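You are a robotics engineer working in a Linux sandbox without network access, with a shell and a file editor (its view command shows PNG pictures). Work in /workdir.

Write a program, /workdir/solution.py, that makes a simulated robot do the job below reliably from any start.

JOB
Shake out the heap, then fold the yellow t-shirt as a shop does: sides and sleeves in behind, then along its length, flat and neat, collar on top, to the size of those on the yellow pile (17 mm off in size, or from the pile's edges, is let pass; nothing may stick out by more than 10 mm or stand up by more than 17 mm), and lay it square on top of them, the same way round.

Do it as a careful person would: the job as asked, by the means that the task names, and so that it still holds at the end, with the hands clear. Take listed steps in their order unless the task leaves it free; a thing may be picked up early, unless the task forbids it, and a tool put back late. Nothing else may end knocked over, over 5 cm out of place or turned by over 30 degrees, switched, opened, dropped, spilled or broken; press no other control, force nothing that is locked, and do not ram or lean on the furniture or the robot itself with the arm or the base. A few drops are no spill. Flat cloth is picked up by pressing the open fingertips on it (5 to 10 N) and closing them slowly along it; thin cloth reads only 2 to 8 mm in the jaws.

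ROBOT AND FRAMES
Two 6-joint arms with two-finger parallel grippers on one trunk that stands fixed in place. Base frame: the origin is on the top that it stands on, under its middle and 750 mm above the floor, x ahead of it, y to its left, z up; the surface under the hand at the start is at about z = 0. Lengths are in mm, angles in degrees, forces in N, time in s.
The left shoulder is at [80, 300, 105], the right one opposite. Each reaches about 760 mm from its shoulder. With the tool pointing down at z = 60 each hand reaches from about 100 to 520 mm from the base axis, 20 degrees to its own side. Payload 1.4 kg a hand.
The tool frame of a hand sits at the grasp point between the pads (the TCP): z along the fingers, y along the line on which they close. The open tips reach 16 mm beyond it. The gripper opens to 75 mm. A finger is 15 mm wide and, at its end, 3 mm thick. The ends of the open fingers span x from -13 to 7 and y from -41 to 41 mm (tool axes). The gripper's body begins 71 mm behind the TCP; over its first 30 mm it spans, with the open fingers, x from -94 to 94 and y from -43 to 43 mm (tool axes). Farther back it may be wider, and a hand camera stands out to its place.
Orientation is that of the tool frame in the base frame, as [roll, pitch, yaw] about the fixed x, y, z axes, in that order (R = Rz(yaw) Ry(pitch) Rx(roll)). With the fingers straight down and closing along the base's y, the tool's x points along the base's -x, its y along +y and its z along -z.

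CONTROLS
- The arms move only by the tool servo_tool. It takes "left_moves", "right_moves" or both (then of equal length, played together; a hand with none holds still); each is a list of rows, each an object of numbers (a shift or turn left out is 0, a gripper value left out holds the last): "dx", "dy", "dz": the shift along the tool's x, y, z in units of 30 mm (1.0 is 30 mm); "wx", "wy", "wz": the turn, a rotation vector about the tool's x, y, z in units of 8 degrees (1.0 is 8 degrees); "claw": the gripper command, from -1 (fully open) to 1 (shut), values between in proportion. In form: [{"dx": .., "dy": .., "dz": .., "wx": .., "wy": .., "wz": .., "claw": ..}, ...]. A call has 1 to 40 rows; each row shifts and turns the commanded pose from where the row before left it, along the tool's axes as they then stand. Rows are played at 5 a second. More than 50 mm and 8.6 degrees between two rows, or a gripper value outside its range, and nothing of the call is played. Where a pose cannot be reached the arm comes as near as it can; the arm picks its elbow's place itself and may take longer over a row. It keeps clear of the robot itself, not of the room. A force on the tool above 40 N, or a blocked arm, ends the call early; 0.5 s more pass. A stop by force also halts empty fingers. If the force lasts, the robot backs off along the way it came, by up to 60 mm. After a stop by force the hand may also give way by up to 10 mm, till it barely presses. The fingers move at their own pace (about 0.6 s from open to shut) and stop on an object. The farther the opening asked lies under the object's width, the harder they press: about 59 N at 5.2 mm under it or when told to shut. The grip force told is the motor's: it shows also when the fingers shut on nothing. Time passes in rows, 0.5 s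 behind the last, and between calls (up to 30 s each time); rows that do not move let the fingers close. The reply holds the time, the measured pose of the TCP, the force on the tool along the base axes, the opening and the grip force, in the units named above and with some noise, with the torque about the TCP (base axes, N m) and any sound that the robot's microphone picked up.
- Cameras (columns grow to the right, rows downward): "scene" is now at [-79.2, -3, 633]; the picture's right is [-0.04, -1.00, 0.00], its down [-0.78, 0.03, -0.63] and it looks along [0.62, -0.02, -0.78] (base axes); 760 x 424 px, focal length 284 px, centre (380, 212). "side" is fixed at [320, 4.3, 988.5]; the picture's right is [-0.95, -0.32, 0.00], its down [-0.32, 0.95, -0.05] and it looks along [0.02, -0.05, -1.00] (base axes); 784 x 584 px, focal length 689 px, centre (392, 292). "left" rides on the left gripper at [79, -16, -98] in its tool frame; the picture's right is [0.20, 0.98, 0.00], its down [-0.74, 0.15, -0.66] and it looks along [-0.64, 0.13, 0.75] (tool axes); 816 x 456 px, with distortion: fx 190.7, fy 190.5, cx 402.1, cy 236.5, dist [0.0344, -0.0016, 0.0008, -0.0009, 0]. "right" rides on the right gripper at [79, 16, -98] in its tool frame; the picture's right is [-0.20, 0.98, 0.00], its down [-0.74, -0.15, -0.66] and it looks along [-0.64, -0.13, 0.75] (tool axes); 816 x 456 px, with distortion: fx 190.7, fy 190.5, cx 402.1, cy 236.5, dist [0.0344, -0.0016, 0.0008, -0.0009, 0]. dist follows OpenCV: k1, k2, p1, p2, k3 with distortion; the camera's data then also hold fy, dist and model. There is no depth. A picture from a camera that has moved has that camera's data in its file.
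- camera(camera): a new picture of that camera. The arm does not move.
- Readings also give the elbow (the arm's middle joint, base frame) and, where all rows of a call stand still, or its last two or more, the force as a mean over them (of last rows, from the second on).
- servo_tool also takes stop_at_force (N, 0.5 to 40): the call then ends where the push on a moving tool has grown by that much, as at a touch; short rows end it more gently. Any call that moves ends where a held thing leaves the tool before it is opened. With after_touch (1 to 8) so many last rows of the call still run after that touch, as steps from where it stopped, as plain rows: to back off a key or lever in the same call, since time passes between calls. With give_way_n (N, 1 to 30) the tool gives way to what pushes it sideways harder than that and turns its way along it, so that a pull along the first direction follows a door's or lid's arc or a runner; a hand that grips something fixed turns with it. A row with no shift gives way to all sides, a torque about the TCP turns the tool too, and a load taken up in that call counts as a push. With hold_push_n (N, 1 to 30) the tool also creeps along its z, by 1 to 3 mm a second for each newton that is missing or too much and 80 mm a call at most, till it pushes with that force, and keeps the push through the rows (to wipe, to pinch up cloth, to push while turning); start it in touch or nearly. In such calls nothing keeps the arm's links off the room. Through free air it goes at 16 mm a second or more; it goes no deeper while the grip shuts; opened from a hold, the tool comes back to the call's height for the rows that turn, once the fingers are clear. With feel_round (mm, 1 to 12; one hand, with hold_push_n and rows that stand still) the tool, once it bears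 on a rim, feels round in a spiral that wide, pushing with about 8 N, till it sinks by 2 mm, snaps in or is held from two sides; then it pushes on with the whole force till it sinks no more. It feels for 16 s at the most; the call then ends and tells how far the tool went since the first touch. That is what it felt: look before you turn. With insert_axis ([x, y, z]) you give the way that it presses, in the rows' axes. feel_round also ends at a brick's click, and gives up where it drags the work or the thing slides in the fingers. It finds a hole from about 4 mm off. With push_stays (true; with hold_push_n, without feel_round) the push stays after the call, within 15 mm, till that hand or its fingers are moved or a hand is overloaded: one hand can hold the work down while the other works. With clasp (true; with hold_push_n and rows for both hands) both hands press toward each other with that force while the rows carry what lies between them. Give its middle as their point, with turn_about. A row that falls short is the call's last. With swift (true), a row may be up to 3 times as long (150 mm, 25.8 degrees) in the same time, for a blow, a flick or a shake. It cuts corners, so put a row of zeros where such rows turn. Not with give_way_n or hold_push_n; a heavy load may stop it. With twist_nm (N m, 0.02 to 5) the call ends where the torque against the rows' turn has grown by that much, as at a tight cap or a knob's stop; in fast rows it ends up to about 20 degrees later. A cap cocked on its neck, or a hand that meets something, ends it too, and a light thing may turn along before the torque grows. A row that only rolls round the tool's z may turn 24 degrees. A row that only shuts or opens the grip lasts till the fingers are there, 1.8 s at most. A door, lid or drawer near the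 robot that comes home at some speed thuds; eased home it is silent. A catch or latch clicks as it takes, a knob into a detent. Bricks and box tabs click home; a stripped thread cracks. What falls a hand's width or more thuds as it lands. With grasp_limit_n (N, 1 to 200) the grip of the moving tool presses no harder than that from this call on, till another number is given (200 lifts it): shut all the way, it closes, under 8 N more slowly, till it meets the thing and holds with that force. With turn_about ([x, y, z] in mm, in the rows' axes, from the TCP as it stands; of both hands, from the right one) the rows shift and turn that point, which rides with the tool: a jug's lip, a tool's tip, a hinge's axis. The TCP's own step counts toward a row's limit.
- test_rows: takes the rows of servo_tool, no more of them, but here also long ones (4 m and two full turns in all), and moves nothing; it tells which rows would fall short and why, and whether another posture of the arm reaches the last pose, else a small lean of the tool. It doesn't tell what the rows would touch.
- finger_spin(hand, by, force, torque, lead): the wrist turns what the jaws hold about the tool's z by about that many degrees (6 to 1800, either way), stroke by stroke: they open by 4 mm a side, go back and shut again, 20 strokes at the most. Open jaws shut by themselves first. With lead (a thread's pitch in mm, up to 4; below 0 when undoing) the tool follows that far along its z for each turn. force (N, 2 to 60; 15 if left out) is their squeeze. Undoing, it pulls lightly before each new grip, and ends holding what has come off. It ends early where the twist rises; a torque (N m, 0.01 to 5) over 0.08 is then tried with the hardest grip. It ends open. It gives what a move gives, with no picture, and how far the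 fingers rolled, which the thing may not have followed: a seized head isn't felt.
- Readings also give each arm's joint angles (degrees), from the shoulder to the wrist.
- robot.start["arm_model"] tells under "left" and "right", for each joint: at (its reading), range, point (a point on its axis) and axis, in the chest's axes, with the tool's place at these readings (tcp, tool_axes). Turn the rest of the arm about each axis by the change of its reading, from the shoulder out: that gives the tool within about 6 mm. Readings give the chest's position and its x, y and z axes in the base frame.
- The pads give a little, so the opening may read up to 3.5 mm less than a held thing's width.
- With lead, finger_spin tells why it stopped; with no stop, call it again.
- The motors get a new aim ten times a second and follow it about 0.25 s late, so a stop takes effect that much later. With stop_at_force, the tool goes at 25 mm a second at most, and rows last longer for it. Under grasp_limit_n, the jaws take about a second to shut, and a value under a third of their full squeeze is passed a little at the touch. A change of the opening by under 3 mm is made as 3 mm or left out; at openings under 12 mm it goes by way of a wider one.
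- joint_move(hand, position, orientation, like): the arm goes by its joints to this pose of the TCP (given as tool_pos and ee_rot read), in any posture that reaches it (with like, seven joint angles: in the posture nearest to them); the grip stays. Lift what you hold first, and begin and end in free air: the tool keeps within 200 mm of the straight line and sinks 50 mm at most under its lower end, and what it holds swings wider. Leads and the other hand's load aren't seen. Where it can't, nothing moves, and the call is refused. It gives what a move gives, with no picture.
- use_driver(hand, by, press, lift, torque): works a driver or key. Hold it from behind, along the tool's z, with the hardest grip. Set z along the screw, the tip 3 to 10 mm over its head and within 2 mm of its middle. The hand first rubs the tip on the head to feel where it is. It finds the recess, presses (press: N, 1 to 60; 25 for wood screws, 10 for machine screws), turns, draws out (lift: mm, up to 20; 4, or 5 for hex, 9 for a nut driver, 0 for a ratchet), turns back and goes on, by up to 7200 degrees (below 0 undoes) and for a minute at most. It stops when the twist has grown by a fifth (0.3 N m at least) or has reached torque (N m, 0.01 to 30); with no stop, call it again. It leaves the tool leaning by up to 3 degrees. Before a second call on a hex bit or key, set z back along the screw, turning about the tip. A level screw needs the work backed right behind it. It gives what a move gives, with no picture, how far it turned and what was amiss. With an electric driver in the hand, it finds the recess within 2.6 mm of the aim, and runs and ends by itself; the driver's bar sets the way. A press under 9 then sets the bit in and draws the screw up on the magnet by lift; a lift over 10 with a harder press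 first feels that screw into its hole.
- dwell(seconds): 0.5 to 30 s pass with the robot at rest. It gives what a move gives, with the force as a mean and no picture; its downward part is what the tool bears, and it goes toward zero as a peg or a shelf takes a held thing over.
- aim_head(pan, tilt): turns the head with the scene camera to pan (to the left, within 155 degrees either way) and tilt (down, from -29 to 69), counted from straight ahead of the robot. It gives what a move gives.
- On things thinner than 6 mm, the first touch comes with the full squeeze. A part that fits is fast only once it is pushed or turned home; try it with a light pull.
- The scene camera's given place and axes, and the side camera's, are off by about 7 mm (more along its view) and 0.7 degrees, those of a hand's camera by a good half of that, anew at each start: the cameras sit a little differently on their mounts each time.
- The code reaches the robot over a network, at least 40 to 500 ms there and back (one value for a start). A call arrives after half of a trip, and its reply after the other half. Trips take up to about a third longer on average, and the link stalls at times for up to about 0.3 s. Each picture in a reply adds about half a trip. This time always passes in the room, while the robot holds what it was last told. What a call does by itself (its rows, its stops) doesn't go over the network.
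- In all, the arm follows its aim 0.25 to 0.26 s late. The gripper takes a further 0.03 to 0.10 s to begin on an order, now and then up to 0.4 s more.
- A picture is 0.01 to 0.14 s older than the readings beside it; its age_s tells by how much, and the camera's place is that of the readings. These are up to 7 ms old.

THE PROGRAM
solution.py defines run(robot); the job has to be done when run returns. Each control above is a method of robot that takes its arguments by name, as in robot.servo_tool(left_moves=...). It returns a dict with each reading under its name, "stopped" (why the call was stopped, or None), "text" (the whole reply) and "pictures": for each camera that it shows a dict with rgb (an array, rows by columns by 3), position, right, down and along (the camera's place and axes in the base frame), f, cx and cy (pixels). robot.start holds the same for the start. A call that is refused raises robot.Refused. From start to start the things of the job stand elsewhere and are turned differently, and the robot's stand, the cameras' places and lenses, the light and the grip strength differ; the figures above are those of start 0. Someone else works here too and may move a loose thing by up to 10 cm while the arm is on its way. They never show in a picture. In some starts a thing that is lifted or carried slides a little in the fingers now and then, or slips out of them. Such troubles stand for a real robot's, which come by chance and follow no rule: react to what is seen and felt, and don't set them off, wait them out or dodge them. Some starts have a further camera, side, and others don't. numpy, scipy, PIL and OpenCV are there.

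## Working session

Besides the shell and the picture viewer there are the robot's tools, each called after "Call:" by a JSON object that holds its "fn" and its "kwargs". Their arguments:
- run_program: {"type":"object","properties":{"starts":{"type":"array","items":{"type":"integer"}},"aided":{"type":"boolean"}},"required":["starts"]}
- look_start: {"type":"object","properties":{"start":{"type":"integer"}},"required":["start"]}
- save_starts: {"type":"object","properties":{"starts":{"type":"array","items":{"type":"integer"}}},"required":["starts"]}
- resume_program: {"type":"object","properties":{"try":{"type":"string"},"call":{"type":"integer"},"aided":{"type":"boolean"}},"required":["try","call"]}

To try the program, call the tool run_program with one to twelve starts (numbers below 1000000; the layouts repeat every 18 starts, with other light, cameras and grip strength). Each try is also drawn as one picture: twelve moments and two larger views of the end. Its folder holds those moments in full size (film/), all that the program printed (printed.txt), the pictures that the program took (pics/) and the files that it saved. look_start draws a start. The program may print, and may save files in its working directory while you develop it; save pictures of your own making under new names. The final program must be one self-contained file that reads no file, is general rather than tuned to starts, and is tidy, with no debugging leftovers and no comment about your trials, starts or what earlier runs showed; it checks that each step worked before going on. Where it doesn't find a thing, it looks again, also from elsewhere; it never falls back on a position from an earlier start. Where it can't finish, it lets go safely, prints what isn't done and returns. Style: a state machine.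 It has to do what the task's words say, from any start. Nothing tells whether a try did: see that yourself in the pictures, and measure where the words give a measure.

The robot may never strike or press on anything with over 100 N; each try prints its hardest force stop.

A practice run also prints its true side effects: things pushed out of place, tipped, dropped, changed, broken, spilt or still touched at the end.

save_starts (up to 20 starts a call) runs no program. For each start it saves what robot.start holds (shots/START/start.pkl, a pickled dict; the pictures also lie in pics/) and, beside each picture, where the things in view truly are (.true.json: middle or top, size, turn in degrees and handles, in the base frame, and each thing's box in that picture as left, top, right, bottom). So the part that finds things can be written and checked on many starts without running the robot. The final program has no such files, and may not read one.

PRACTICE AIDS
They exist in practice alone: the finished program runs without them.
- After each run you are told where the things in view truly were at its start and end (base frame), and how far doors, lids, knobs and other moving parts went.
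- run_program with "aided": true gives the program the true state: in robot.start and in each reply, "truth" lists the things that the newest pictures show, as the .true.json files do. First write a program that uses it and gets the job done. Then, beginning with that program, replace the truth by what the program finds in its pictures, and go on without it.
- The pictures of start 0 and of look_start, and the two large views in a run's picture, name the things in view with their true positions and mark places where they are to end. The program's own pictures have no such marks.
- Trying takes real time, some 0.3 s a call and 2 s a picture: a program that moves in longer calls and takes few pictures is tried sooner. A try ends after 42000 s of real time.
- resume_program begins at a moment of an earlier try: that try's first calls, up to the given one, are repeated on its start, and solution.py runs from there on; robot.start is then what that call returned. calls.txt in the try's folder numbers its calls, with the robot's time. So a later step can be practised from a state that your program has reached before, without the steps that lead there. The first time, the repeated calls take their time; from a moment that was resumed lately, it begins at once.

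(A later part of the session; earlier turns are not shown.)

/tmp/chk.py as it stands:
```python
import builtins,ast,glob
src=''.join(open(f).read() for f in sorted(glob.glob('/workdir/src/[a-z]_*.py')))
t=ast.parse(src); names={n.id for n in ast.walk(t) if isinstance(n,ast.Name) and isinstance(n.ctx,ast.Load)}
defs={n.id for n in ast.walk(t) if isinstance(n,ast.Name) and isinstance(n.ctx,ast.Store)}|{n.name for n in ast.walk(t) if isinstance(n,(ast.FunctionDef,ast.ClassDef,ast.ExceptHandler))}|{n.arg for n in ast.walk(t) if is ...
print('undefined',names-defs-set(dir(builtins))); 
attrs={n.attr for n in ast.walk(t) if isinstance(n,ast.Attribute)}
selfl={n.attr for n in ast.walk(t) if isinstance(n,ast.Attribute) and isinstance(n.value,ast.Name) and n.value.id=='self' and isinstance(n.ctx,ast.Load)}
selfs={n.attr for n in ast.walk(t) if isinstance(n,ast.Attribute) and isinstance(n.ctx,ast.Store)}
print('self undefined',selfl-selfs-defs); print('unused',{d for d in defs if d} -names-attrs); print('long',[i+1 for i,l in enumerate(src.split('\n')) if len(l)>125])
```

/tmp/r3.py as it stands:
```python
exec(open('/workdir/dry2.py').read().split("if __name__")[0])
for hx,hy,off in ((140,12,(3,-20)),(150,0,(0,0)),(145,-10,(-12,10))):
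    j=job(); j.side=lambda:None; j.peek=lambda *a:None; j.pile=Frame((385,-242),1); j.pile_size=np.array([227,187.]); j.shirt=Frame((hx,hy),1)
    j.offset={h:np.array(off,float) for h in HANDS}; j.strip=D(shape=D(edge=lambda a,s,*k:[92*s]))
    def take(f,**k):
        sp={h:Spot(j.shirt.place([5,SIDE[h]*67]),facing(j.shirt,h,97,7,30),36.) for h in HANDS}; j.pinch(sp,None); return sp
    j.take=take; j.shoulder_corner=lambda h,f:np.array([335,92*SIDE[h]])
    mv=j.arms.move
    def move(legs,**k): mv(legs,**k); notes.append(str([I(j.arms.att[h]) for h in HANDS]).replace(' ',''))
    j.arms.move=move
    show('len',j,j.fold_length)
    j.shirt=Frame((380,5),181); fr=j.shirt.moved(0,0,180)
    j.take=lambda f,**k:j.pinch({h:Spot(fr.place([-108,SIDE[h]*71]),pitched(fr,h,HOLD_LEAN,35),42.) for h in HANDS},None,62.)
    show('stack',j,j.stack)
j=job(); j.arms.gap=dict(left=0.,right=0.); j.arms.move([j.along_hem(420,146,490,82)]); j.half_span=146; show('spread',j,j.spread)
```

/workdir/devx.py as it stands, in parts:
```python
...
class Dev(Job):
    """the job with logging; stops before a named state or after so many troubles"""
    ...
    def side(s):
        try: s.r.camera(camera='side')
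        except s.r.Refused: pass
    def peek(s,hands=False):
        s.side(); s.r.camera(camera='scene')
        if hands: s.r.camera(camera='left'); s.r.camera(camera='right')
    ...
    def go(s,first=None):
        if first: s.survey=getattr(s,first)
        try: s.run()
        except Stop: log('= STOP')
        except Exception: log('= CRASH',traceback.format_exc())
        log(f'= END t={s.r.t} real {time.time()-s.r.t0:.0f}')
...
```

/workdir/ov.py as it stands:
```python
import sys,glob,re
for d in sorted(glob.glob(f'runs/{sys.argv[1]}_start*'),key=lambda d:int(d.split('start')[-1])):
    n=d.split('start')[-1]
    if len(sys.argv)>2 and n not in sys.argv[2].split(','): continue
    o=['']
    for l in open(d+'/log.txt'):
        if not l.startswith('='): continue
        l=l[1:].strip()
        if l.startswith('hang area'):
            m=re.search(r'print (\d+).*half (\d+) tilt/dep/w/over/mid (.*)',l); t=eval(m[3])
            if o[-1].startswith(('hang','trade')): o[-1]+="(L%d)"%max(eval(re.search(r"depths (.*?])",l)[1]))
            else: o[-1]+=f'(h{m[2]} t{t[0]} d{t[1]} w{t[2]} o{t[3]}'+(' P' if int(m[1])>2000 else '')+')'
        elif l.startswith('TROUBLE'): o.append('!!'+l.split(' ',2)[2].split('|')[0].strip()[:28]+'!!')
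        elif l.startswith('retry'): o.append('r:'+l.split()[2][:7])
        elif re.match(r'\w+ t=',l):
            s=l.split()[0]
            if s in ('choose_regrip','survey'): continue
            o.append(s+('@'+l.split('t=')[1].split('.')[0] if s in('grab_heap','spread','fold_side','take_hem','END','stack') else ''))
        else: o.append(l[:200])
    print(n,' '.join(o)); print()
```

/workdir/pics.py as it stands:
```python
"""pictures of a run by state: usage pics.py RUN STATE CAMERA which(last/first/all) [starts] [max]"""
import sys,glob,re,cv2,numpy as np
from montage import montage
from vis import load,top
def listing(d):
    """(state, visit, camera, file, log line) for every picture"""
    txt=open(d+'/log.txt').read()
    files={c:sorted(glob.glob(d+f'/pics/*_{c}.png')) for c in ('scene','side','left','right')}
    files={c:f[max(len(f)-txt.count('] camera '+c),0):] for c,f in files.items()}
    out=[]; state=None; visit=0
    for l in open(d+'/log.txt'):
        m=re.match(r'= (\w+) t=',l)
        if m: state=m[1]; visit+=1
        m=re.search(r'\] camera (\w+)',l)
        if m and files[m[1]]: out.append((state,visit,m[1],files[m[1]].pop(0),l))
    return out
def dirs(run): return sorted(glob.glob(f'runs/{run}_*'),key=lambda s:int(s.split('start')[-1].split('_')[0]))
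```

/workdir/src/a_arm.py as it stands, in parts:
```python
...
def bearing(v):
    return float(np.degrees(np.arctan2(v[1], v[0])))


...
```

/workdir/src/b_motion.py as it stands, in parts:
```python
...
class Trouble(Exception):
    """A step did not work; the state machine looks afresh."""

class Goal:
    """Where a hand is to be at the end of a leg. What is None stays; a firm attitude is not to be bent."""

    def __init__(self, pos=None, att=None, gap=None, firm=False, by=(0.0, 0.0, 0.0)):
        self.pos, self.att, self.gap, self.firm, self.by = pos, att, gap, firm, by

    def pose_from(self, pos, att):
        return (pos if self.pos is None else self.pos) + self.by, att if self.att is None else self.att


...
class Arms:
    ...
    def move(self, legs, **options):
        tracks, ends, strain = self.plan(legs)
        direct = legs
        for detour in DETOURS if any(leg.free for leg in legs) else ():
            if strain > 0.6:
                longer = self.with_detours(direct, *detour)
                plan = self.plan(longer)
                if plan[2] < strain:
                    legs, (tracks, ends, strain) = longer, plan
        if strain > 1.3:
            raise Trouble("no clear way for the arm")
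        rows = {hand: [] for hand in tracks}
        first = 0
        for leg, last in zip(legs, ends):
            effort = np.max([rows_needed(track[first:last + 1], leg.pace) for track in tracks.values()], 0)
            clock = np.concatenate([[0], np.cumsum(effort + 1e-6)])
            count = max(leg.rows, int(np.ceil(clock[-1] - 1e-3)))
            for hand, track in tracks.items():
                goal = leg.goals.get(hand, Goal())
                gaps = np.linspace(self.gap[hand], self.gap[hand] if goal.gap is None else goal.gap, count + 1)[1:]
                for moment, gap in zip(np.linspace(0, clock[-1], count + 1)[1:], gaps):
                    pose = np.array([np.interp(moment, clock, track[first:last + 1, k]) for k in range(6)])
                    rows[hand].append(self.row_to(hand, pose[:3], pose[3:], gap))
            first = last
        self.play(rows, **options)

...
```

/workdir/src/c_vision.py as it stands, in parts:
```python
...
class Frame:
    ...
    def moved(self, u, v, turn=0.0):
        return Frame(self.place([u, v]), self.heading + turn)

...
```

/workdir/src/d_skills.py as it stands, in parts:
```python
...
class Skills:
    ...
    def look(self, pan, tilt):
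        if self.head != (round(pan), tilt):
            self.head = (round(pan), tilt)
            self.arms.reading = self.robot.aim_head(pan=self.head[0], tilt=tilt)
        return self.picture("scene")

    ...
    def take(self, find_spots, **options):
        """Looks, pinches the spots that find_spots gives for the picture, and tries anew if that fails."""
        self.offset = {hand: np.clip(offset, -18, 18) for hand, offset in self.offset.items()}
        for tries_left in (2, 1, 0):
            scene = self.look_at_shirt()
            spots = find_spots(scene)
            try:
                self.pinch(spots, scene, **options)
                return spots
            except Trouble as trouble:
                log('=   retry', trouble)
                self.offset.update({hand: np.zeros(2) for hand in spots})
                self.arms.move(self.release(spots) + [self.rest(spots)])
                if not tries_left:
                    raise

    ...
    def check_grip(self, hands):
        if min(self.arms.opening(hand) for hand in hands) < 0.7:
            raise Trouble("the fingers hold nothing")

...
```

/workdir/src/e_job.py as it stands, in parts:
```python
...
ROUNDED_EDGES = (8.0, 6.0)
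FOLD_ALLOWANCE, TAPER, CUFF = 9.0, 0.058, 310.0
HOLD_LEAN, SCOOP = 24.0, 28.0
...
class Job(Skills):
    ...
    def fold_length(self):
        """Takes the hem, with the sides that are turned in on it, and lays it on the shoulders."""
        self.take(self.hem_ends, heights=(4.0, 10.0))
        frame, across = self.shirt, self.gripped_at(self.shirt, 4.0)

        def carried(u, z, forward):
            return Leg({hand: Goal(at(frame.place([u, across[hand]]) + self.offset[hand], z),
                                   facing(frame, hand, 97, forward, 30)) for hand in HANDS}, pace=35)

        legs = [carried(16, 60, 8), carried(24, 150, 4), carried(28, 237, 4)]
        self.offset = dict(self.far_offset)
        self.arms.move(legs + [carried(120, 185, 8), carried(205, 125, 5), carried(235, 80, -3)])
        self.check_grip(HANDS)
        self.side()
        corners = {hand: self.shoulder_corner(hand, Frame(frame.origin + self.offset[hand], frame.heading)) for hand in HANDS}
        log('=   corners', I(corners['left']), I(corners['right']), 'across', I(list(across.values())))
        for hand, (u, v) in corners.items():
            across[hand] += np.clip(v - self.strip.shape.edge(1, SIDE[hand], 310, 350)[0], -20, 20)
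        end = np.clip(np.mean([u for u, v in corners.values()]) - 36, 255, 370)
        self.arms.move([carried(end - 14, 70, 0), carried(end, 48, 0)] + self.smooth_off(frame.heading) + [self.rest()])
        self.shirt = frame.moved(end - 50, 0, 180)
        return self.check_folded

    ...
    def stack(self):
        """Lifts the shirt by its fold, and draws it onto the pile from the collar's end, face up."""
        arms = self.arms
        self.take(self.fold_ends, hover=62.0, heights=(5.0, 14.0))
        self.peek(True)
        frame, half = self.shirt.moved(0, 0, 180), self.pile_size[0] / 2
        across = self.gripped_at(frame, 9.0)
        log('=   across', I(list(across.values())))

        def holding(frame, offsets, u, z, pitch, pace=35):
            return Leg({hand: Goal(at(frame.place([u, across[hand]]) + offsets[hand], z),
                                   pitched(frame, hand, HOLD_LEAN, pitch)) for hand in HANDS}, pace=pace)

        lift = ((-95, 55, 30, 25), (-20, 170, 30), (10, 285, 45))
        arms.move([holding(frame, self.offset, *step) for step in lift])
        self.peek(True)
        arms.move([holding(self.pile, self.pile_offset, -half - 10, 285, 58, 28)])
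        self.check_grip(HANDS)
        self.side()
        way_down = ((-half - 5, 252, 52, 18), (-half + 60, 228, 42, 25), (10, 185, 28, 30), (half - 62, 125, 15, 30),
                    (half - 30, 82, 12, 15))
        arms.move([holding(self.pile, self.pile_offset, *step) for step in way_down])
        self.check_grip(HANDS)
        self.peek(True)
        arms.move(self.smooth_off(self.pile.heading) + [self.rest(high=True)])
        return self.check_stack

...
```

View /workdir/v/a.png

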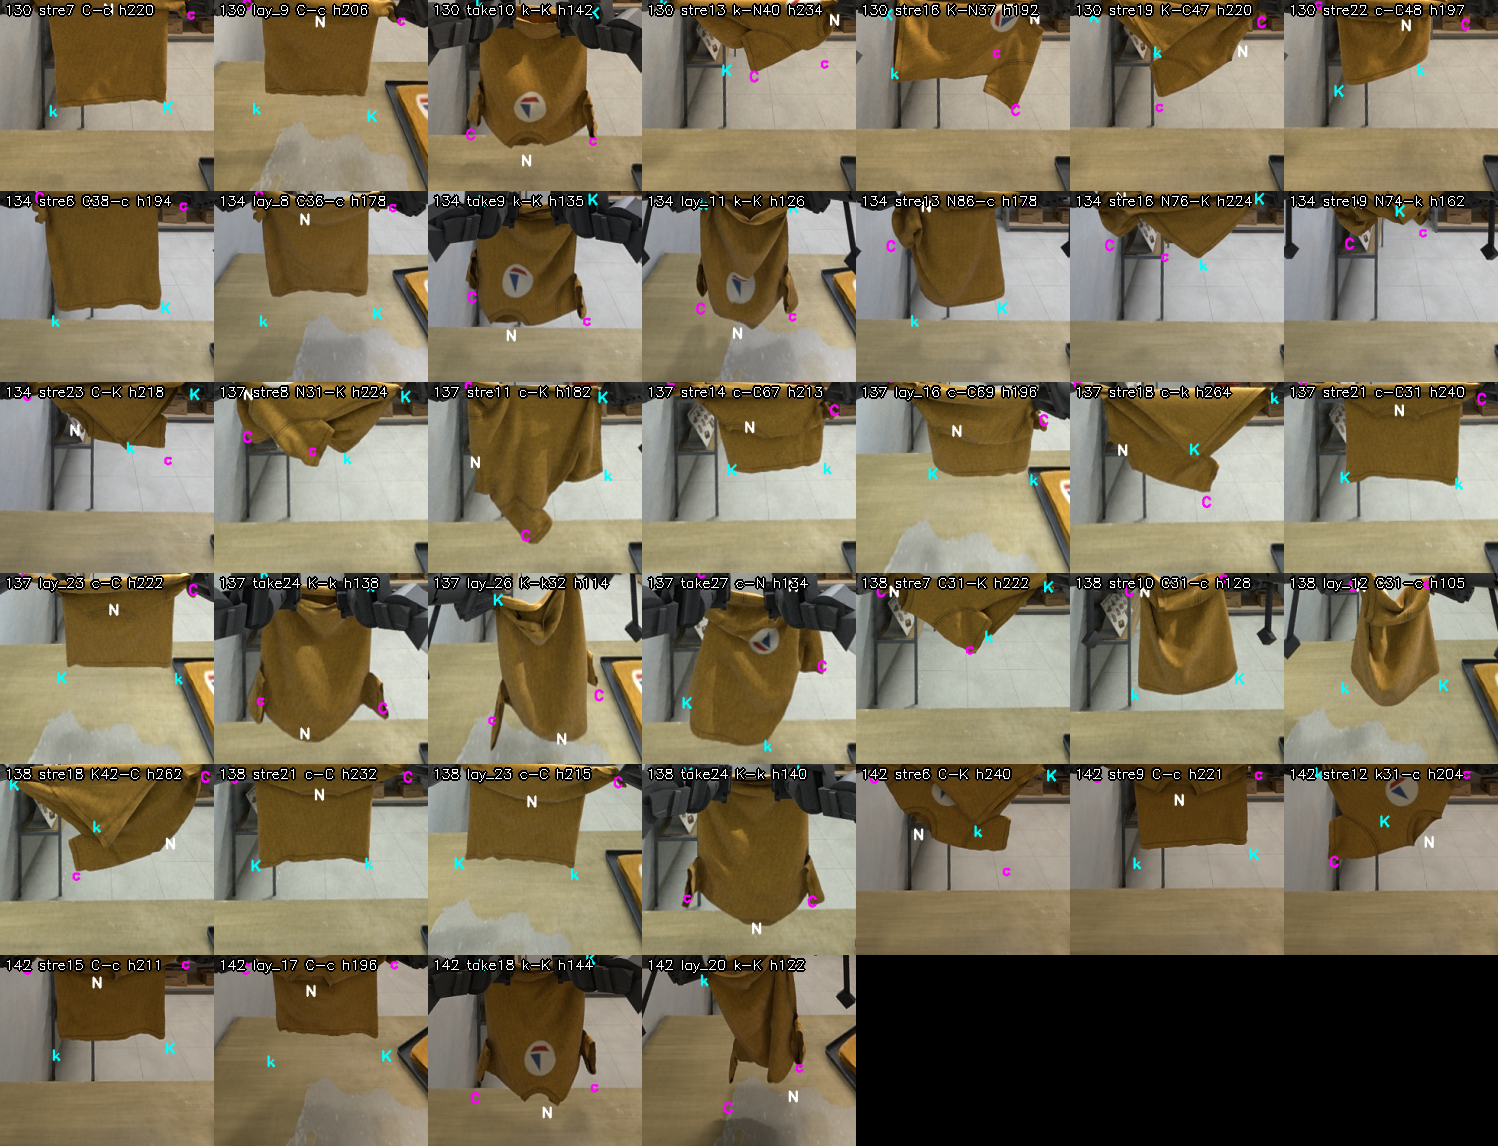

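```bash
cd /workdir && python - <<'E'
p='src/e_job.py'; s=open(p).read()
s=s.replace("FOLD_ALLOWANCE, TAPER, CUFF = 9.0,","FOLD_ALLOWANCE, TAPER, CUFF = 11.0,")
s=s.replace("corners.values()]) - 36, 255, 370)","corners.values()]) - 14, 255, 385)")
s=s.replace("self.shirt = frame.moved(end - 50, 0, 180)","self.shirt = frame.moved(end - 65, 0, 180)")
s=s.replace("""(10, 185, 28, 30), (half - 62, 125, 15, 30),
                    (half - 30, 82, 12, 15))""","""(0, 185, 28, 30), (half - 78, 125, 15, 30),
                    (half - 49, 82, 12, 15))""")
s=s.replace("""        self.peek(True)
        frame, half =""","""        frame, half =""")
s=s.replace("""        arms.move([holding(frame, self.offset, *step) for step in lift])
        self.peek(True)
        arms.move([holding(self.pile, self.pile_offset, -half - 10, 285, 58, 28)])
        self.check_grip(HANDS)
        self.side()
""","""        arms.move([holding(frame, self.offset, *step) for step in lift]
                  + [holding(self.pile, self.pile_offset, -half - 10, 285, 58, 28)])
        self.check_grip(HANDS)
        self.look(bearing(self.pile.origin + [80, 0]), 54)
        self.side()
""")
open(p,'w').write(s)
p='src/b_motion.py'; s=open(p).read()
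s=s.replace('''class Goal:''','''class Blocked(Trouble):
    """The arms have no clear way for a move, so trying the same again is of no use."""


class Goal:''',1)
s=s.replace('raise Trouble("no clear way for the arm")','raise Blocked("no clear way for the arm")')
open(p,'w').write(s)
p='src/d_skills.py'; s=open(p).read()
s=s.replace("                if not tries_left:\n","                if not tries_left or isinstance(trouble, Blocked):\n")
open(p,'w').write(s)
E
python chk.py | head; python /tmp/r3.py 2>&1 | cut -c1-600
cat > solution.py <<'E'
exec(open('/workdir/devx.py').read())
@guarded
def run(robot):
    j=Dev(robot); j.limit=470; j.unfold_limit=290; j.max_troubles=3; j.go()
E
```

```text
undefined {'I', 'log'}
self undefined {'peek'}
unused {'room_on_table', 'Job', 'optimize', '_', 'run'}
long [814, 826, 900, 907, 1116, 1145, 1188, 1224, 1235]
len 15.7s STRAIN 0.74 [left 29/30 [147, 59, 48, 6, -25, -96] slack 38 body 40] STRAIN 0.74 [left 35/36 [147, 59, 48, 6, -25, -96] slack 38 body 40] STRAIN 0.74 [left 39/40 [147, 59, 48, 6, -25, -96] slack 38 body 40] STRAIN 0.74 [left 34/35 [147, 59, 48, 6, -25, -96] slack 38 body 40] [[6,-25,-96],[6,30,98]] STRAIN 0.45 [left 0/5 [147, 59, 48, 6, -25, -96] slack 38 body 40] [[6,-25,-96],[6,30,98]] STRAIN 0.54 [right 1/3 [149, -75, 3, 6, 30, 98] slack 23 body 8] [[6,-25,-96],[6,30,98]] [[-7,-27,-96],[-4,30,98]] [[26,2,4],[26,-2,-4]]
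Traceback (most recent call last):
  File "/tmp/r3.py", line 14, in <module>
    show('stack',j,j.stack)
    ~~~~^^^^^^^^^^^^^^^^^^^
  File "<string>", line 26, in show
  File "/workdir/src/e_job.py", line 354, in stack
    self.look(bearing(self.pile.origin + [80, 0]), 54)
    ~~~~~~~~~^^^^^^^^^^^^^^^^^^^^^^^^^^^^^^^^^^^^^^^^^
  File "/workdir/src/d_skills.py", line 52, in look
    return self.picture("scene")
           ~~~~~~~~~~~~^^^^^^^^^
  File "/workdir/src/d_skills.py", line 46, in picture
    return View(self.robot.camera(camera=camera)["pictures"][camera])
                ~~~~~~~~~~~~~~~~~~~~~~~~~~~~~~~~~~~~~~~~~~~~^^^^^^^^
KeyError: 'scene'
```

Call:
{"fn": "run_program", "kwargs": {"starts": [144,145,146,147,148,149,150,151,152,153,154,155], "aided": true}}

```text
start 144: the program ran to its end; ended at 264 s after 157 calls; force stops 0; side effects: rs tray was pushed out of place; picture: runs/055_start144/film.png
truly, at the start (base frame, mm): yellow t-shirt middle [381.0, 74.0, 33.0], its own corners (two of the hem, then the upper outer ends) [[393.0, 96.0, 1.0], [394.0, 44.0, 2.0], [430.0, -3.0, 1.0], [323.0, 112.0, 1.0]], the middle of its top edge [388.0, 49.0, 69.0], 18% lying open; folded yellow t-shirt middle [365.0, -352.0, 35.0], turned 111.0 degrees; folded yellow t-shirt middle [362.0, -348.0, 14.0], turned 109.0 degrees; stock tray middle [364.0, -349.0, 11.0], turned 110.0 degrees
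truly, at the end (base frame, mm): yellow t-shirt middle [391.0, 7.0, 14.0], its own corners (two of the hem, then the upper outer ends) [[502.0, -20.0, 15.0], [494.0, 50.0, 4.0], [417.0, 26.0, 11.0], [408.0, -37.0, 9.0]], the middle of its top edge [493.0, 34.0, 2.0], 25% lying open; folded yellow t-shirt middle [367.0, -227.0, 35.0], turned 89.0 degrees; folded yellow t-shirt middle [366.0, -220.0, 14.0], turned 87.0 degrees; stock tray middle [367.0, -224.0, 11.0], turned 88.0 degrees
fold_side: a move ended short of its goal
stack: no clear way for the arm

start 145: the program ran to its end; ended at 281 s after 146 calls; force stops 0; side effects: none; picture: runs/055_start145/film.png
truly, at the start (base frame, mm): yellow t-shirt middle [381.0, -38.0, 33.0], its own corners (two of the hem, then the upper outer ends) [[398.0, -19.0, 1.0], [385.0, -70.0, 2.0], [409.0, -125.0, 1.0], [335.0, 14.0, 1.0]], the middle of its top edge [381.0, -64.0, 69.0], 18% lying open; folded yellow t-shirt middle [323.0, -430.0, 35.0], turned 84.0 degrees; folded yellow t-shirt middle [323.0, -419.0, 14.0], turned 82.0 degrees; stock tray middle [323.0, -427.0, 11.0], turned 83.0 degrees
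truly, at the end (base frame, mm): yellow t-shirt middle [310.0, -429.0, 57.0], its own corners (two of the hem, then the upper outer ends) [[284.0, -527.0, 25.0], [327.0, -331.0, 25.0], [245.0, -380.0, 46.0], [265.0, -420.0, 47.0]], the middle of its top edge [190.0, -425.0, 17.0], 34% lying open; folded yellow t-shirt middle [315.0, -425.0, 35.0], turned 83.0 degrees; folded yellow t-shirt middle [315.0, -413.0, 14.0], turned 82.0 degrees; stock tray middle [315.0, -422.0, 11.0], turned 83.0 degrees

start 146: the program ran to its end; ended at 315 s after 153 calls; force stops 0; side effects: rs tray was pushed out of place; picture: runs/055_start146/film.png
truly, at the start (base frame, mm): yellow t-shirt middle [352.0, 95.0, 33.0], its own corners (two of the hem, then the upper outer ends) [[365.0, 117.0, 1.0], [364.0, 65.0, 2.0], [399.0, 17.0, 1.0], [296.0, 136.0, 1.0]], the middle of its top edge [359.0, 70.0, 69.0], 18% lying open; folded yellow t-shirt middle [308.0, -399.0, 35.0], turned 72.0 degrees; folded yellow t-shirt middle [310.0, -394.0, 14.0], turned 70.0 degrees; stock tray middle [309.0, -396.0, 11.0], turned 71.0 degrees
truly, at the end (base frame, mm): yellow t-shirt middle [368.0, 5.0, 13.0], its own corners (two of the hem, then the upper outer ends) [[463.0, 11.0, 4.0], [456.0, 41.0, 7.0], [405.0, 57.0, 5.0], [413.0, 31.0, 15.0]], the middle of its top edge [479.0, 12.0, 2.0], 29% lying open; folded yellow t-shirt middle [368.0, -237.0, 35.0], turned 91.0 degrees; folded yellow t-shirt middle [366.0, -233.0, 14.0], turned 90.0 degrees; stock tray middle [368.0, -230.0, 11.0], turned 91.0 degrees
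sight_pile: the cloth is no longer where it was seen
sight_pile: the cloth is no longer where it was seen

start 147: the program ran to its end; ended at 304 s after 160 calls; force stops 0; side effects: rs tray was pushed out of place; picture: runs/055_start147/film.png
truly, at the start (base frame, mm): yellow t-shirt middle [360.0, 333.0, 33.0], its own corners (two of the hem, then the upper outer ends) [[378.0, 351.0, 1.0], [363.0, 301.0, 2.0], [384.0, 245.0, 1.0], [317.0, 387.0, 1.0]], the middle of its top edge [359.0, 307.0, 69.0], 18% lying open; folded yellow t-shirt middle [322.0, 1.0, 35.0], turned 86.0 degrees; folded yellow t-shirt middle [322.0, 10.0, 14.0], turned 84.0 degrees; stock tray middle [323.0, 4.0, 11.0], turned 85.0 degrees
truly, at the end (base frame, mm): yellow t-shirt middle [319.0, -16.0, 21.0], its own corners (two of the hem, then the upper outer ends) [[417.0, -50.0, 28.0], [411.0, -12.0, 16.0], [289.0, 30.0, 24.0], [332.0, -42.0, 16.0]], the middle of its top edge [402.0, -16.0, 3.0], 23% lying open; folded yellow t-shirt middle [312.0, -384.0, 35.0], turned 91.0 degrees; folded yellow t-shirt middle [310.0, -379.0, 14.0], turned 90.0 degrees; stock tray middle [312.0, -376.0, 11.0], turned 91.0 degrees
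fold_length: no cloth is seen on the table
fold_length: an edge is not where it was expected

start 148: the program ran to its end; ended at 427 s after 243 calls; force stops 0; side effects: none; picture: runs/055_start148/film.png
truly, at the start (base frame, mm): yellow t-shirt middle [324.0, 96.0, 33.0], its own corners (two of the hem, then the upper outer ends) [[340.0, 116.0, 1.0], [331.0, 64.0, 2.0], [358.0, 11.0, 1.0], [275.0, 145.0, 1.0]], the middle of its top edge [326.0, 70.0, 69.0], 18% lying open; folded yellow t-shirt middle [344.0, -266.0, 35.0], turned 119.0 degrees; folded yellow t-shirt middle [341.0, -258.0, 14.0], turned 117.0 degrees; stock tray middle [343.0, -263.0, 11.0], turned 118.0 degrees
truly, at the end (base frame, mm): yellow t-shirt middle [370.0, -254.0, 65.0], its own corners (two of the hem, then the upper outer ends) [[358.0, -335.0, 51.0], [261.0, -250.0, 59.0], [335.0, -277.0, 69.0], [391.0, -296.0, 72.0]], the middle of its top edge [276.0, -298.0, 47.0], 25% lying open; folded yellow t-shirt middle [348.0, -262.0, 35.0], turned 114.0 degrees; folded yellow t-shirt middle [345.0, -255.0, 14.0], turned 113.0 degrees; stock tray middle [347.0, -258.0, 11.0], turned 113.0 degrees
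take_hem: the hem does not lie open

start 149: the program ran to its end; ended at 368 s after 198 calls; force stops 3, the hardest at 40 N; side effects: none; picture: runs/055_start149/film.png
truly, at the start (base frame, mm): yellow t-shirt middle [311.0, 181.0, 33.0], its own corners (two of the hem, then the upper outer ends) [[332.0, 194.0, 1.0], [306.0, 149.0, 2.0], [314.0, 90.0, 1.0], [281.0, 243.0, 1.0]], the middle of its top edge [304.0, 155.0, 69.0], 18% lying open; folded yellow t-shirt middle [294.0, -223.0, 35.0], turned 99.0 degrees; folded yellow t-shirt middle [290.0, -223.0, 14.0], turned 98.0 degrees; stock tray middle [293.0, -220.0, 11.0], turned 99.0 degrees
truly, at the end (base frame, mm): yellow t-shirt middle [309.0, -213.0, 60.0], its own corners (two of the hem, then the upper outer ends) [[268.0, -319.0, 6.0], [244.0, -114.0, 50.0], [243.0, -145.0, 50.0], [274.0, -288.0, 54.0]], the middle of its top edge [184.0, -224.0, 47.0], 31% lying open; folded yellow t-shirt middle [289.0, -209.0, 35.0], turned 103.0 degrees; folded yellow t-shirt middle [285.0, -209.0, 14.0], turned 101.0 degrees; stock tray middle [289.0, -212.0, 11.0], turned 103.0 degrees
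stack: a move ended short of its goal

start 150: the program ran to its end; ended at 438 s after 255 calls; force stops 0; side effects: rs tray was pushed out of place; rs tee is still touched; picture: runs/055_start150/film.png
truly, at the start (base frame, mm): yellow t-shirt middle [304.0, 33.0, 33.0], its own corners (two of the hem, then the upper outer ends) [[326.0, 45.0, 1.0], [298.0, 1.0, 2.0], [304.0, -58.0, 1.0], [277.0, 96.0, 1.0]], the middle of its top edge [296.0, 8.0, 69.0], 18% lying open; folded yellow t-shirt middle [347.0, -409.0, 35.0], turned 109.0 degrees; folded yellow t-shirt middle [343.0, -406.0, 14.0], turned 107.0 degrees; stock tray middle [346.0, -406.0, 11.0], turned 108.0 degrees
truly, at the end (base frame, mm): yellow t-shirt middle [392.0, -234.0, 60.0], its own corners (two of the hem, then the upper outer ends) [[339.0, -310.0, 47.0], [354.0, -128.0, 15.0], [355.0, -173.0, 58.0], [376.0, -263.0, 66.0]], the middle of its top edge [268.0, -250.0, 47.0], 32% lying open; folded yellow t-shirt middle [373.0, -228.0, 35.0], turned 89.0 degrees; folded yellow t-shirt middle [372.0, -221.0, 14.0], turned 88.0 degrees; stock tray middle [373.0, -225.0, 11.0], turned 88.0 degrees
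return_tray: the tray's rim is not where it was seen
return_tray: the tray's rim is not where it was seen

start 151: the program ran to its end; ended at 446 s after 239 calls; force stops 2, the hardest at 40 N; side effects: rs tray was pushed out of place; rs tee is still touched; picture: runs/055_start151/film.png
truly, at the start (base frame, mm): yellow t-shirt middle [318.0, -63.0, 33.0], its own corners (two of the hem, then the upper outer ends) [[333.0, -43.0, 1.0], [326.0, -94.0, 2.0], [356.0, -146.0, 1.0], [266.0, -17.0, 1.0]], the middle of its top edge [322.0, -90.0, 69.0], 18% lying open; folded yellow t-shirt middle [293.0, -483.0, 35.0], turned 95.0 degrees; folded yellow t-shirt middle [289.0, -481.0, 14.0], turned 94.0 degrees; stock tray middle [293.0, -480.0, 11.0], turned 94.0 degrees
truly, at the end (base frame, mm): yellow t-shirt middle [403.0, -298.0, 60.0], its own corners (two of the hem, then the upper outer ends) [[389.0, -376.0, 6.0], [340.0, -257.0, 50.0], [320.0, -256.0, 56.0], [353.0, -405.0, 26.0]], the middle of its top edge [279.0, -264.0, 50.0], 31% lying open; folded yellow t-shirt middle [388.0, -281.0, 35.0], turned 91.0 degrees; folded yellow t-shirt middle [386.0, -276.0, 14.0], turned 90.0 degrees; stock tray middle [388.0, -277.0, 11.0], turned 90.0 degrees
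return_tray: the tray's rim is not where it was seen
return_tray: the tray's rim is not where it was seen

start 152: the program ran to its end; ended at 298 s after 151 calls; force stops 1, the hardest at 40 N; side effects: rs tray was pushed out of place; rs tee is still touched; picture: runs/055_start152/film.png
truly, at the start (base frame, mm): yellow t-shirt middle [366.0, -66.0, 33.0], its own corners (two of the hem, then the upper outer ends) [[378.0, -44.0, 1.0], [378.0, -96.0, 2.0], [414.0, -143.0, 1.0], [309.0, -27.0, 1.0]], the middle of its top edge [373.0, -91.0, 69.0], 18% lying open; folded yellow t-shirt middle [338.0, -446.0, 35.0], turned 96.0 degrees; folded yellow t-shirt middle [334.0, -445.0, 14.0], turned 95.0 degrees; stock tray middle [337.0, -443.0, 11.0], turned 96.0 degrees
truly, at the end (base frame, mm): yellow t-shirt middle [392.0, 7.0, 13.0], its own corners (two of the hem, then the upper outer ends) [[432.0, -60.0, 9.0], [464.0, 59.0, 19.0], [460.0, 87.0, 13.0], [435.0, 13.0, 13.0]], the middle of its top edge [508.0, 20.0, 2.0], 32% lying open; folded yellow t-shirt middle [369.0, -222.0, 14.0], turned 89.0 degrees; stock tray middle [370.0, -224.0, 11.0], turned 90.0 degrees; folded yellow t-shirt middle [370.0, -227.0, 35.0], turned 91.0 degrees
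stack: no clear way for the arm
stack: no clear way for the arm

start 153: the program ran to its end; ended at 432 s after 211 calls; force stops 0; side effects: rs tray was pushed out of place; picture: runs/055_start153/film.png
truly, at the start (base frame, mm): yellow t-shirt middle [366.0, -91.0, 33.0], its own corners (two of the hem, then the upper outer ends) [[386.0, -76.0, 1.0], [365.0, -124.0, 2.0], [380.0, -182.0, 1.0], [329.0, -33.0, 1.0]], the middle of its top edge [362.0, -118.0, 69.0], 18% lying open; folded yellow t-shirt middle [294.0, -420.0, 35.0], turned 78.0 degrees; folded yellow t-shirt middle [295.0, -410.0, 14.0], turned 76.0 degrees; stock tray middle [294.0, -417.0, 11.0], turned 77.0 degrees
truly, at the end (base frame, mm): yellow t-shirt middle [359.0, 9.0, 14.0], its own corners (two of the hem, then the upper outer ends) [[434.0, -70.0, 23.0], [434.0, 16.0, 11.0], [414.0, 9.0, 23.0], [416.0, -48.0, 21.0]], the middle of its top edge [475.0, 19.0, 2.0], 29% lying open; folded yellow t-shirt middle [371.0, -214.0, 35.0], turned 97.0 degrees; folded yellow t-shirt middle [367.0, -212.0, 14.0], turned 95.0 degrees; stock tray middle [371.0, -204.0, 11.0], turned 95.0 degrees
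stack: the fingers hold nothing
stack: the fingers hold nothing

start 154: the program ran to its end; ended at 406 s after 242 calls; force stops 0; side effects: rs tray was pushed out of place; picture: runs/055_start154/film.png
truly, at the start (base frame, mm): yellow t-shirt middle [346.0, 422.0, 33.0], its own corners (two of the hem, then the upper outer ends) [[352.0, 446.0, 1.0], [364.0, 396.0, 2.0], [410.0, 357.0, 1.0], [282.0, 447.0, 1.0]], the middle of its top edge [358.0, 399.0, 69.0], 18% lying open; folded yellow t-shirt middle [351.0, -31.0, 35.0], turned 71.0 degrees; folded yellow t-shirt middle [353.0, -27.0, 14.0], turned 69.0 degrees; stock tray middle [352.0, -28.0, 11.0], turned 70.0 degrees
truly, at the end (base frame, mm): yellow t-shirt middle [343.0, -3.0, 16.0], its own corners (two of the hem, then the upper outer ends) [[439.0, 7.0, 1.0], [426.0, -5.0, 37.0], [332.0, 10.0, 12.0], [354.0, -19.0, 6.0]], the middle of its top edge [403.0, -11.0, 2.0], 25% lying open; folded yellow t-shirt middle [353.0, -262.0, 35.0], turned 93.0 degrees; folded yellow t-shirt middle [349.0, -258.0, 14.0], turned 92.0 degrees; stock tray middle [353.0, -256.0, 11.0], turned 92.0 degrees
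fold_length: no clear way for the arm
stack: no clear way for the arm

start 155: the program ran to its end; ended at 300 s after 155 calls; force stops 0; side effects: rs tray was pushed out of place; picture: runs/055_start155/film.png
truly, at the start (base frame, mm): yellow t-shirt middle [364.0, 56.0, 33.0], its own corners (two of the hem, then the upper outer ends) [[382.0, 74.0, 1.0], [367.0, 24.0, 2.0], [389.0, -32.0, 1.0], [320.0, 110.0, 1.0]], the middle of its top edge [364.0, 30.0, 69.0], 18% lying open; folded yellow t-shirt middle [317.0, -203.0, 35.0], turned 65.0 degrees; folded yellow t-shirt middle [320.0, -203.0, 14.0], turned 64.0 degrees; stock tray middle [318.0, -201.0, 11.0], turned 65.0 degrees
truly, at the end (base frame, mm): yellow t-shirt middle [379.0, 0.0, 14.0], its own corners (two of the hem, then the upper outer ends) [[479.0, 5.0, 9.0], [436.0, 44.0, 12.0], [394.0, 59.0, 16.0], [439.0, 12.0, 5.0]], the middle of its top edge [482.0, 45.0, 2.0], 28% lying open; folded yellow t-shirt middle [374.0, -260.0, 35.0], turned 91.0 degrees; folded yellow t-shirt middle [373.0, -255.0, 14.0], turned 89.0 degrees; stock tray middle [374.0, -256.0, 11.0], turned 90.0 degrees
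sight_pile: the cloth is no longer where it was seen
sight_pile: the cloth is no longer where it was seen
```

```bash
cd /workdir; python ov.py 055 | sed -e 's/hang(L[0-9]*)/H/g; s/trade(L[0-9]*)/T/g; s/stretch([^)]*)/S/g; s/lay_lower_edge([^)]*)/LAY/g' | cut -c1-1400
```

```text
144  park_tray park_tray grab_heap@22 H H S LAY take_hem@100 hem half 138(h142 t-10 d345 w222 o116 P) spread@114 check_spread spread [408, 161, 214, 208, -1] [179, -3] fold_side@127 r:fingers !!a move ended short of its go!! fold_side@159 fold_side@180 fold_length strip [407, 86, 3] [172, -10] [[91, -87], [85, -85], [83, -85], [83, -95]] corners [322, 89] [306, -89] across [73, -68] check_folded bundle [210, 172, 183] [409, 8] pile [237, 195] fetch_tray fetch_tray sight_pile stack@242 fold end [-109, 70] fold end [-103, -71] r:clear !!no clear way for the arm!! stack@256 fold end [-110, 70] fold end [-103, -70] r:clear !!no clear way for the arm!! STOP END@264

145  park_tray grab_heap@10 H H S LAY take_hem@88 hem half 141(h145 t2 d392 w252 o97 P) spread@106 check_spread spread [381, 157, 202, 250, 3] [157, -2] fold_side@120 fold_side@142 fold_length strip [384, 91, 3] [151, -2] [[85, -83], [92, -91], [94, -93], [98, -93]] corners [336, 97] [339, -108] across [70, -66] check_folded bundle [233, 190, 183] [380, 2] pile [233, 193] fetch_tray fetch_tray sight_pile stack@212 fold end [-113, 80] fold end [-113, -80] across [83, -84] check_stack return_tray END@280

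146  park_tray park_tray grab_heap@27 H H S T S LAY take_hem@143 hem half 141(h145 t-20 d357 w264 o55 P) spread@170 check_spread spread [369, 160, 206, 244, 3] [155, -5] fold_side@185 fold_side@211 fold_length strip [379, 89, 3] [152, -2] [[83, -82], [90, -90], [95, -95], [109, -97]] corners [313, 108] [319, -110] across [68, -66] check_folded bundle [215, 194, 187] [379, 5] pile [231, 192] fetch_tray fetch_tray sight_pile !!the cloth is no longer where!! sight_pile !!the cloth is no longer where!! sight_pile !!the cloth is no longer where!! STOP END@314

147  park_tray park_tray grab_heap@26 H H S T S T S LAY take_hem@176 hem half 134(h140 t34 d368 w234 o19) turn_over take_hem@201 hem half 135(h140 t-24 d319 w306 o5 P) spread@226 check_spread spread [368, 148, 162, 186, -2] [163, -9] fold_side@239 fold_side@261 fold_length strip [372, 96, -8] [150, 8] [[84, -82], [99, -96], [105, -95], [80, -61]] !!no cloth is seen on the tabl!! fold_length !!an edge is not where it was !! fold_length !!an edge is not where it was !! STOP END@303

148  park_tray park_tray grab_heap@23 H H H H S LAY take_hem@137 hem half 134(h140 t-10 d403 w228 o24 P) LAY take_hem@161 !!the hem does not lie open!! park_tray grab_heap@169 H H S LAY take_hem@248 hem half 139(h143 t-26 d340 w240 o110 P) spread@268 check_spread spread [394, 156, 208, 192, -3] [140, -5] fold_side@286 fold_side@306 fold_length strip [400, 89, -7] [133, 11] [[80, -76], [89, -93], [97, -90], [105, -87]] corners [296, 91] [297, -75] across [64, -62] check_folded bundle [204, 185, 176] [342, -8] pile [231, 190] fetch_tray fetch_tray sight_pile stack@372 fold end [-100, 76] fold end [-104, -75] across [79, -80] check_stack return_tray END@426

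149  park_tray park_tray grab_heap@26 H H S T S LAY take_hem@139 hem half 140(h144 t20 d369 w258 o79 P) spread@155 check_spread spread [362, 158, 190, 198, 3] [166, 3] fold_side@170 fold_side@187 fold_length strip [395, 91, 4] [168, -3] [[84, -87], [93, -91], [93, -95], [77, -88]] corners [321, 95] [318, -100] across [68, -71] check_folded bundle [215, 194, 184] [405, 16] pile [223, 191] fetch_tray fetch_tray sight_pile stack@262 fold end [-105, 81] fold end [-108, -81] r:move fold end [-102, 82] fold end [-108, -82] r:move fold end [-100, 82] fold end [-108, -82] r:move !!a move ended short of its go!! stack@314 fold end [-100, 82] fold end [-109, -83] across [85, -85] check_stack return_tray END@368

150  park_tray park_tray grab_heap@23 H H S T S untwist H S T S T S T S LAY take_hem@261 hem half 141(h145 t2 d334 w294 o62 P) spread@276 check_spread spread [395, 159, 190, 202, 6] [158, -2] fold_side@294 fold_side@308 fold_length strip [400, 91, 6] [146, -2] [[91, -85], [91, -92], [91, -94], [91, -107]] corners [313, 100] [306, -103] across [78, -69] check_folded bundle [223, 207, 190] [372, 22] pile [231, 194] fetch_tray fetch_tray sight_pile stack@374 fold end [-115, 84] fold end [-104, -84] across [87, -86] check_stack return_tray !!the tray's rim is not where !! return_tray !!the tray's rim is not where !! return_tray !!the tray's rim is not where !! STOP END@437

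151  park_tray grab_heap@10 H H S LAY take_hem@94 hem half 141(h145 t20 d285 w222 o40) T S untwist H S T S LAY take_hem@215 hem half 142(h146 t-8 d379 w276 o69 P) spread@231 check_spread spread [355, 159, 204, 188, -2] [150, 1] fold_side@244 r:fingers fold_side@274 fold_length strip [397, 88, -4] [160, 6] [[80, -78], [89, -90], [92, -91], [93, -111]] r:move strip [397, 89, -4] [157, 6] [[79, -81], [91, -91], [93, -91], [96, -111]] corners [330, 113] [310, -108] across [61, -64] check_folded bundle [217, 203, 160] [394, -9] pile [232, 192] fetch_tray fetch_tray sight_pile stack@363 fold end [-121, 77] fold end [-91, -85] r:move fold end [-119, 79] fold end [-98, -84] across [83, -85] check_stack return_tray !!the tray's rim is not where !! return_tray !!the tray's rim is not where !! return_tray !!the tray's rim is not where !! STOP END@445

152  park_tray grab_heap@10 H H S LAY take_hem@85 hem half 130(h140 t-4 d399 w252 o89 P) spread@111 check_spread spread [416, 155, 194, 198, 1] [164, 7] fold_side@125 r:fingers fold_side@161 fold_length strip [407, 89, -3] [166, 26] [[75, -80], [89, -90], [99, -92], [110, -99]] corners [342, 115] [328, -116] across [65, -66] check_folded bundle [236, 209, 181] [407, 10] pile [236, 197] fetch_tray fetch_tray sight_pile stack@234 fold end [-109, 89] fold end [-114, -88] across [91, -94] !!no clear way for the arm!! stack@256 fold end [-107, 88] fold end [-107, -90] r:move fold end [-106, 88] fold end [-109, -88] across [94, -94] !!no clear way for the arm!! stack@289 fold end [-106, 88] fold end [-109, -89] across [96, -95] !!no clear way for the arm!! STOP END@297

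153  park_tray grab_heap@12 H H S T S LAY take_hem@129 hem half 142(h146 t-12 d387 w270 o66 P) spread@152 check_spread spread [392, 154, 226, 190, 2] [144, 6] fold_side@166 fold_side@193 fold_length strip [399, 88, 2] [141, 0] [[78, -82], [89, -88], [95, -89], [98, -85]] r:fingers strip [396, 89, 3] [145, -2] [[76, -86], [89, -89], [94, -91], [96, -87]] corners [322, 117] [302, -94] across [63, -78] check_folded bundle [235, 192, 183] [366, 17] pile [232, 192] fetch_tray fetch_tray sight_pile stack@295 fold end [-109, 84] fold end [-121, -82] r:fingers fold end [-112, 83] fold end [-118, -83] r:fingers fold end [-109, 85] fold end [-120, -84] r:fingers !!the fingers hold nothing!! stack@343 fold end [-110, 84] fold end [-121, -84] r:fingers fold end [-110, 85] fold end [-120, -84] r:fingers fold end [-109, 85] fold end [-121, -84] r:fingers !!the fingers hold nothing!! stack@389 fold end [-111, 85] fold end [-121, -84] r:fingers fold end [-110, 85] fold end [-121, -84] r:fingers fold end [-109, 86] fold end [-120, -84] r:fingers !!the fingers hold nothing!! STOP END@431

154  park_tray park_tray grab_heap@24 H H S T S T S T S T S T S LAY take_hem@235 hem half 142(h146 t-24 d321 w264 o9) turn_over take_hem@267 hem half 140(h144 t-8 d316 w294 o25 P) spread@290 check_spread spread [376, 157, 210, 192, -3] [168, 7] fold_side@303 fold_side@319 fold_length strip [384, 94, -2] [154, 7] [[84, -78], [94, -94], [94, -101], [99, -97]] r:clear !!no clear way for the arm!! fold_length strip [384, 94, -2] [154, 7] [[85, -78], [94, -94], [95, -101], [99, -97]] corners [254, 51] [265, -42] across [72, -62] check_folded bundle [194, 202, 206] [377, 19] pile [234, 192] fetch_tray fetch_tray sight_pile stack@395 fold end [-120, 37] fold end [-113, -42] r:clear !!no clear way for the arm!!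 stack@403 fold end [-120, 50] fold end [-115, -32] r:clear !!no clear way for the arm!! STOP END@405

155  park_tray park_tray grab_heap@27 H H S T S LAY take_hem@145 hem half 145(h149 t-18 d373 w240 o73 P) spread@171 check_spread spread [443, 159, 216, 208, 7] [147, -20] fold_side@185 fold_side@206 fold_length strip [442, 86, 7] [142, -30] [[77, -82], [86, -85], [91, -91], [93, -99]] corners [322, 115] [318, -89] across [62, -68] check_folded bundle [214, 185, 195] [383, 3] pile [232, 191] fetch_tray fetch_tray sight_pile !!the cloth is no longer where!! sight_pile !!the cloth is no longer where!! sight_pile !!the cloth is no longer where!! STOP END@300
```

```bash
cd /workdir && cat stages.py; for d in runs/055_*; do grep -c "camera side" $d/log.txt; done | tr '\n' ' '
```

```text
"""stages.py RUN [starts]: top views of the stages of folding for each start -> v/a.png"""
import sys,os
from pics import *
run=sys.argv[1]; starts=[int(x) for x in sys.argv[2].split(',')] if len(sys.argv)>2 and sys.argv[2] else None
want=sys.argv[3].split(',') if len(sys.argv)>3 else ['check_spread','fold_length','check_folded','check_stack']
ims=[];lab=[]
for d in dirs(run):
    n=int(d.split('start')[-1].split('_')[0])
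    if starts and n not in starts: continue
    L=listing(d); row=[]
    for st in want:
        vs=sorted({e[1] for e in L if e[0]==st})
        if not vs: row.append(None); continue
        es=[e for e in L if e[1]==vs[-1]]
        if st=='check_stack':
            e=[e for e in es if e[2]=='right'] 
            if not e: row.append(None); continue
            p=load(e[0][3]); c=p['position']; row.append((top(p,(int(c[0])-170,int(c[0])+170),(int(c[1])-170,int(c[1])+170),60,1.0),f'{n} {st}'))
        else:
            e=[e for e in es if e[2]=='side'] or [e for e in es if e[2]=='scene']
            if not e: row.append(None); continue
            row.append((top(load(e[0][3]),(80,600),(-260,260),8,1.4),f'{n} {st}'))
    if row[0] is None: continue
    for r in row:
        ims.append(np.zeros((370,370,3),np.uint8) if r is None else np.clip(r[0]*1.25,0,255).astype(np.uint8)); lab.append('' if r is None else r[1])
cols=len(want) if len(ims)<=len(want)*4 else 2*len(want)
if os.path.exists('v/a.png'): os.remove('v/a.png')
montage(ims,cols,min(380,1600//cols),'v/a.png',lab)
4 7 4 5 7 7 7 7 4 4 5 4 
```

```bash
cd /workdir && python stages.py 055 144,145,146,147 && cp v/a.png v/b.png && python stages.py 055 148,149,150,151 && cp v/a.png v/c.png && python stages.py 055 152,153,154,155
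```

```text
(no output)
```

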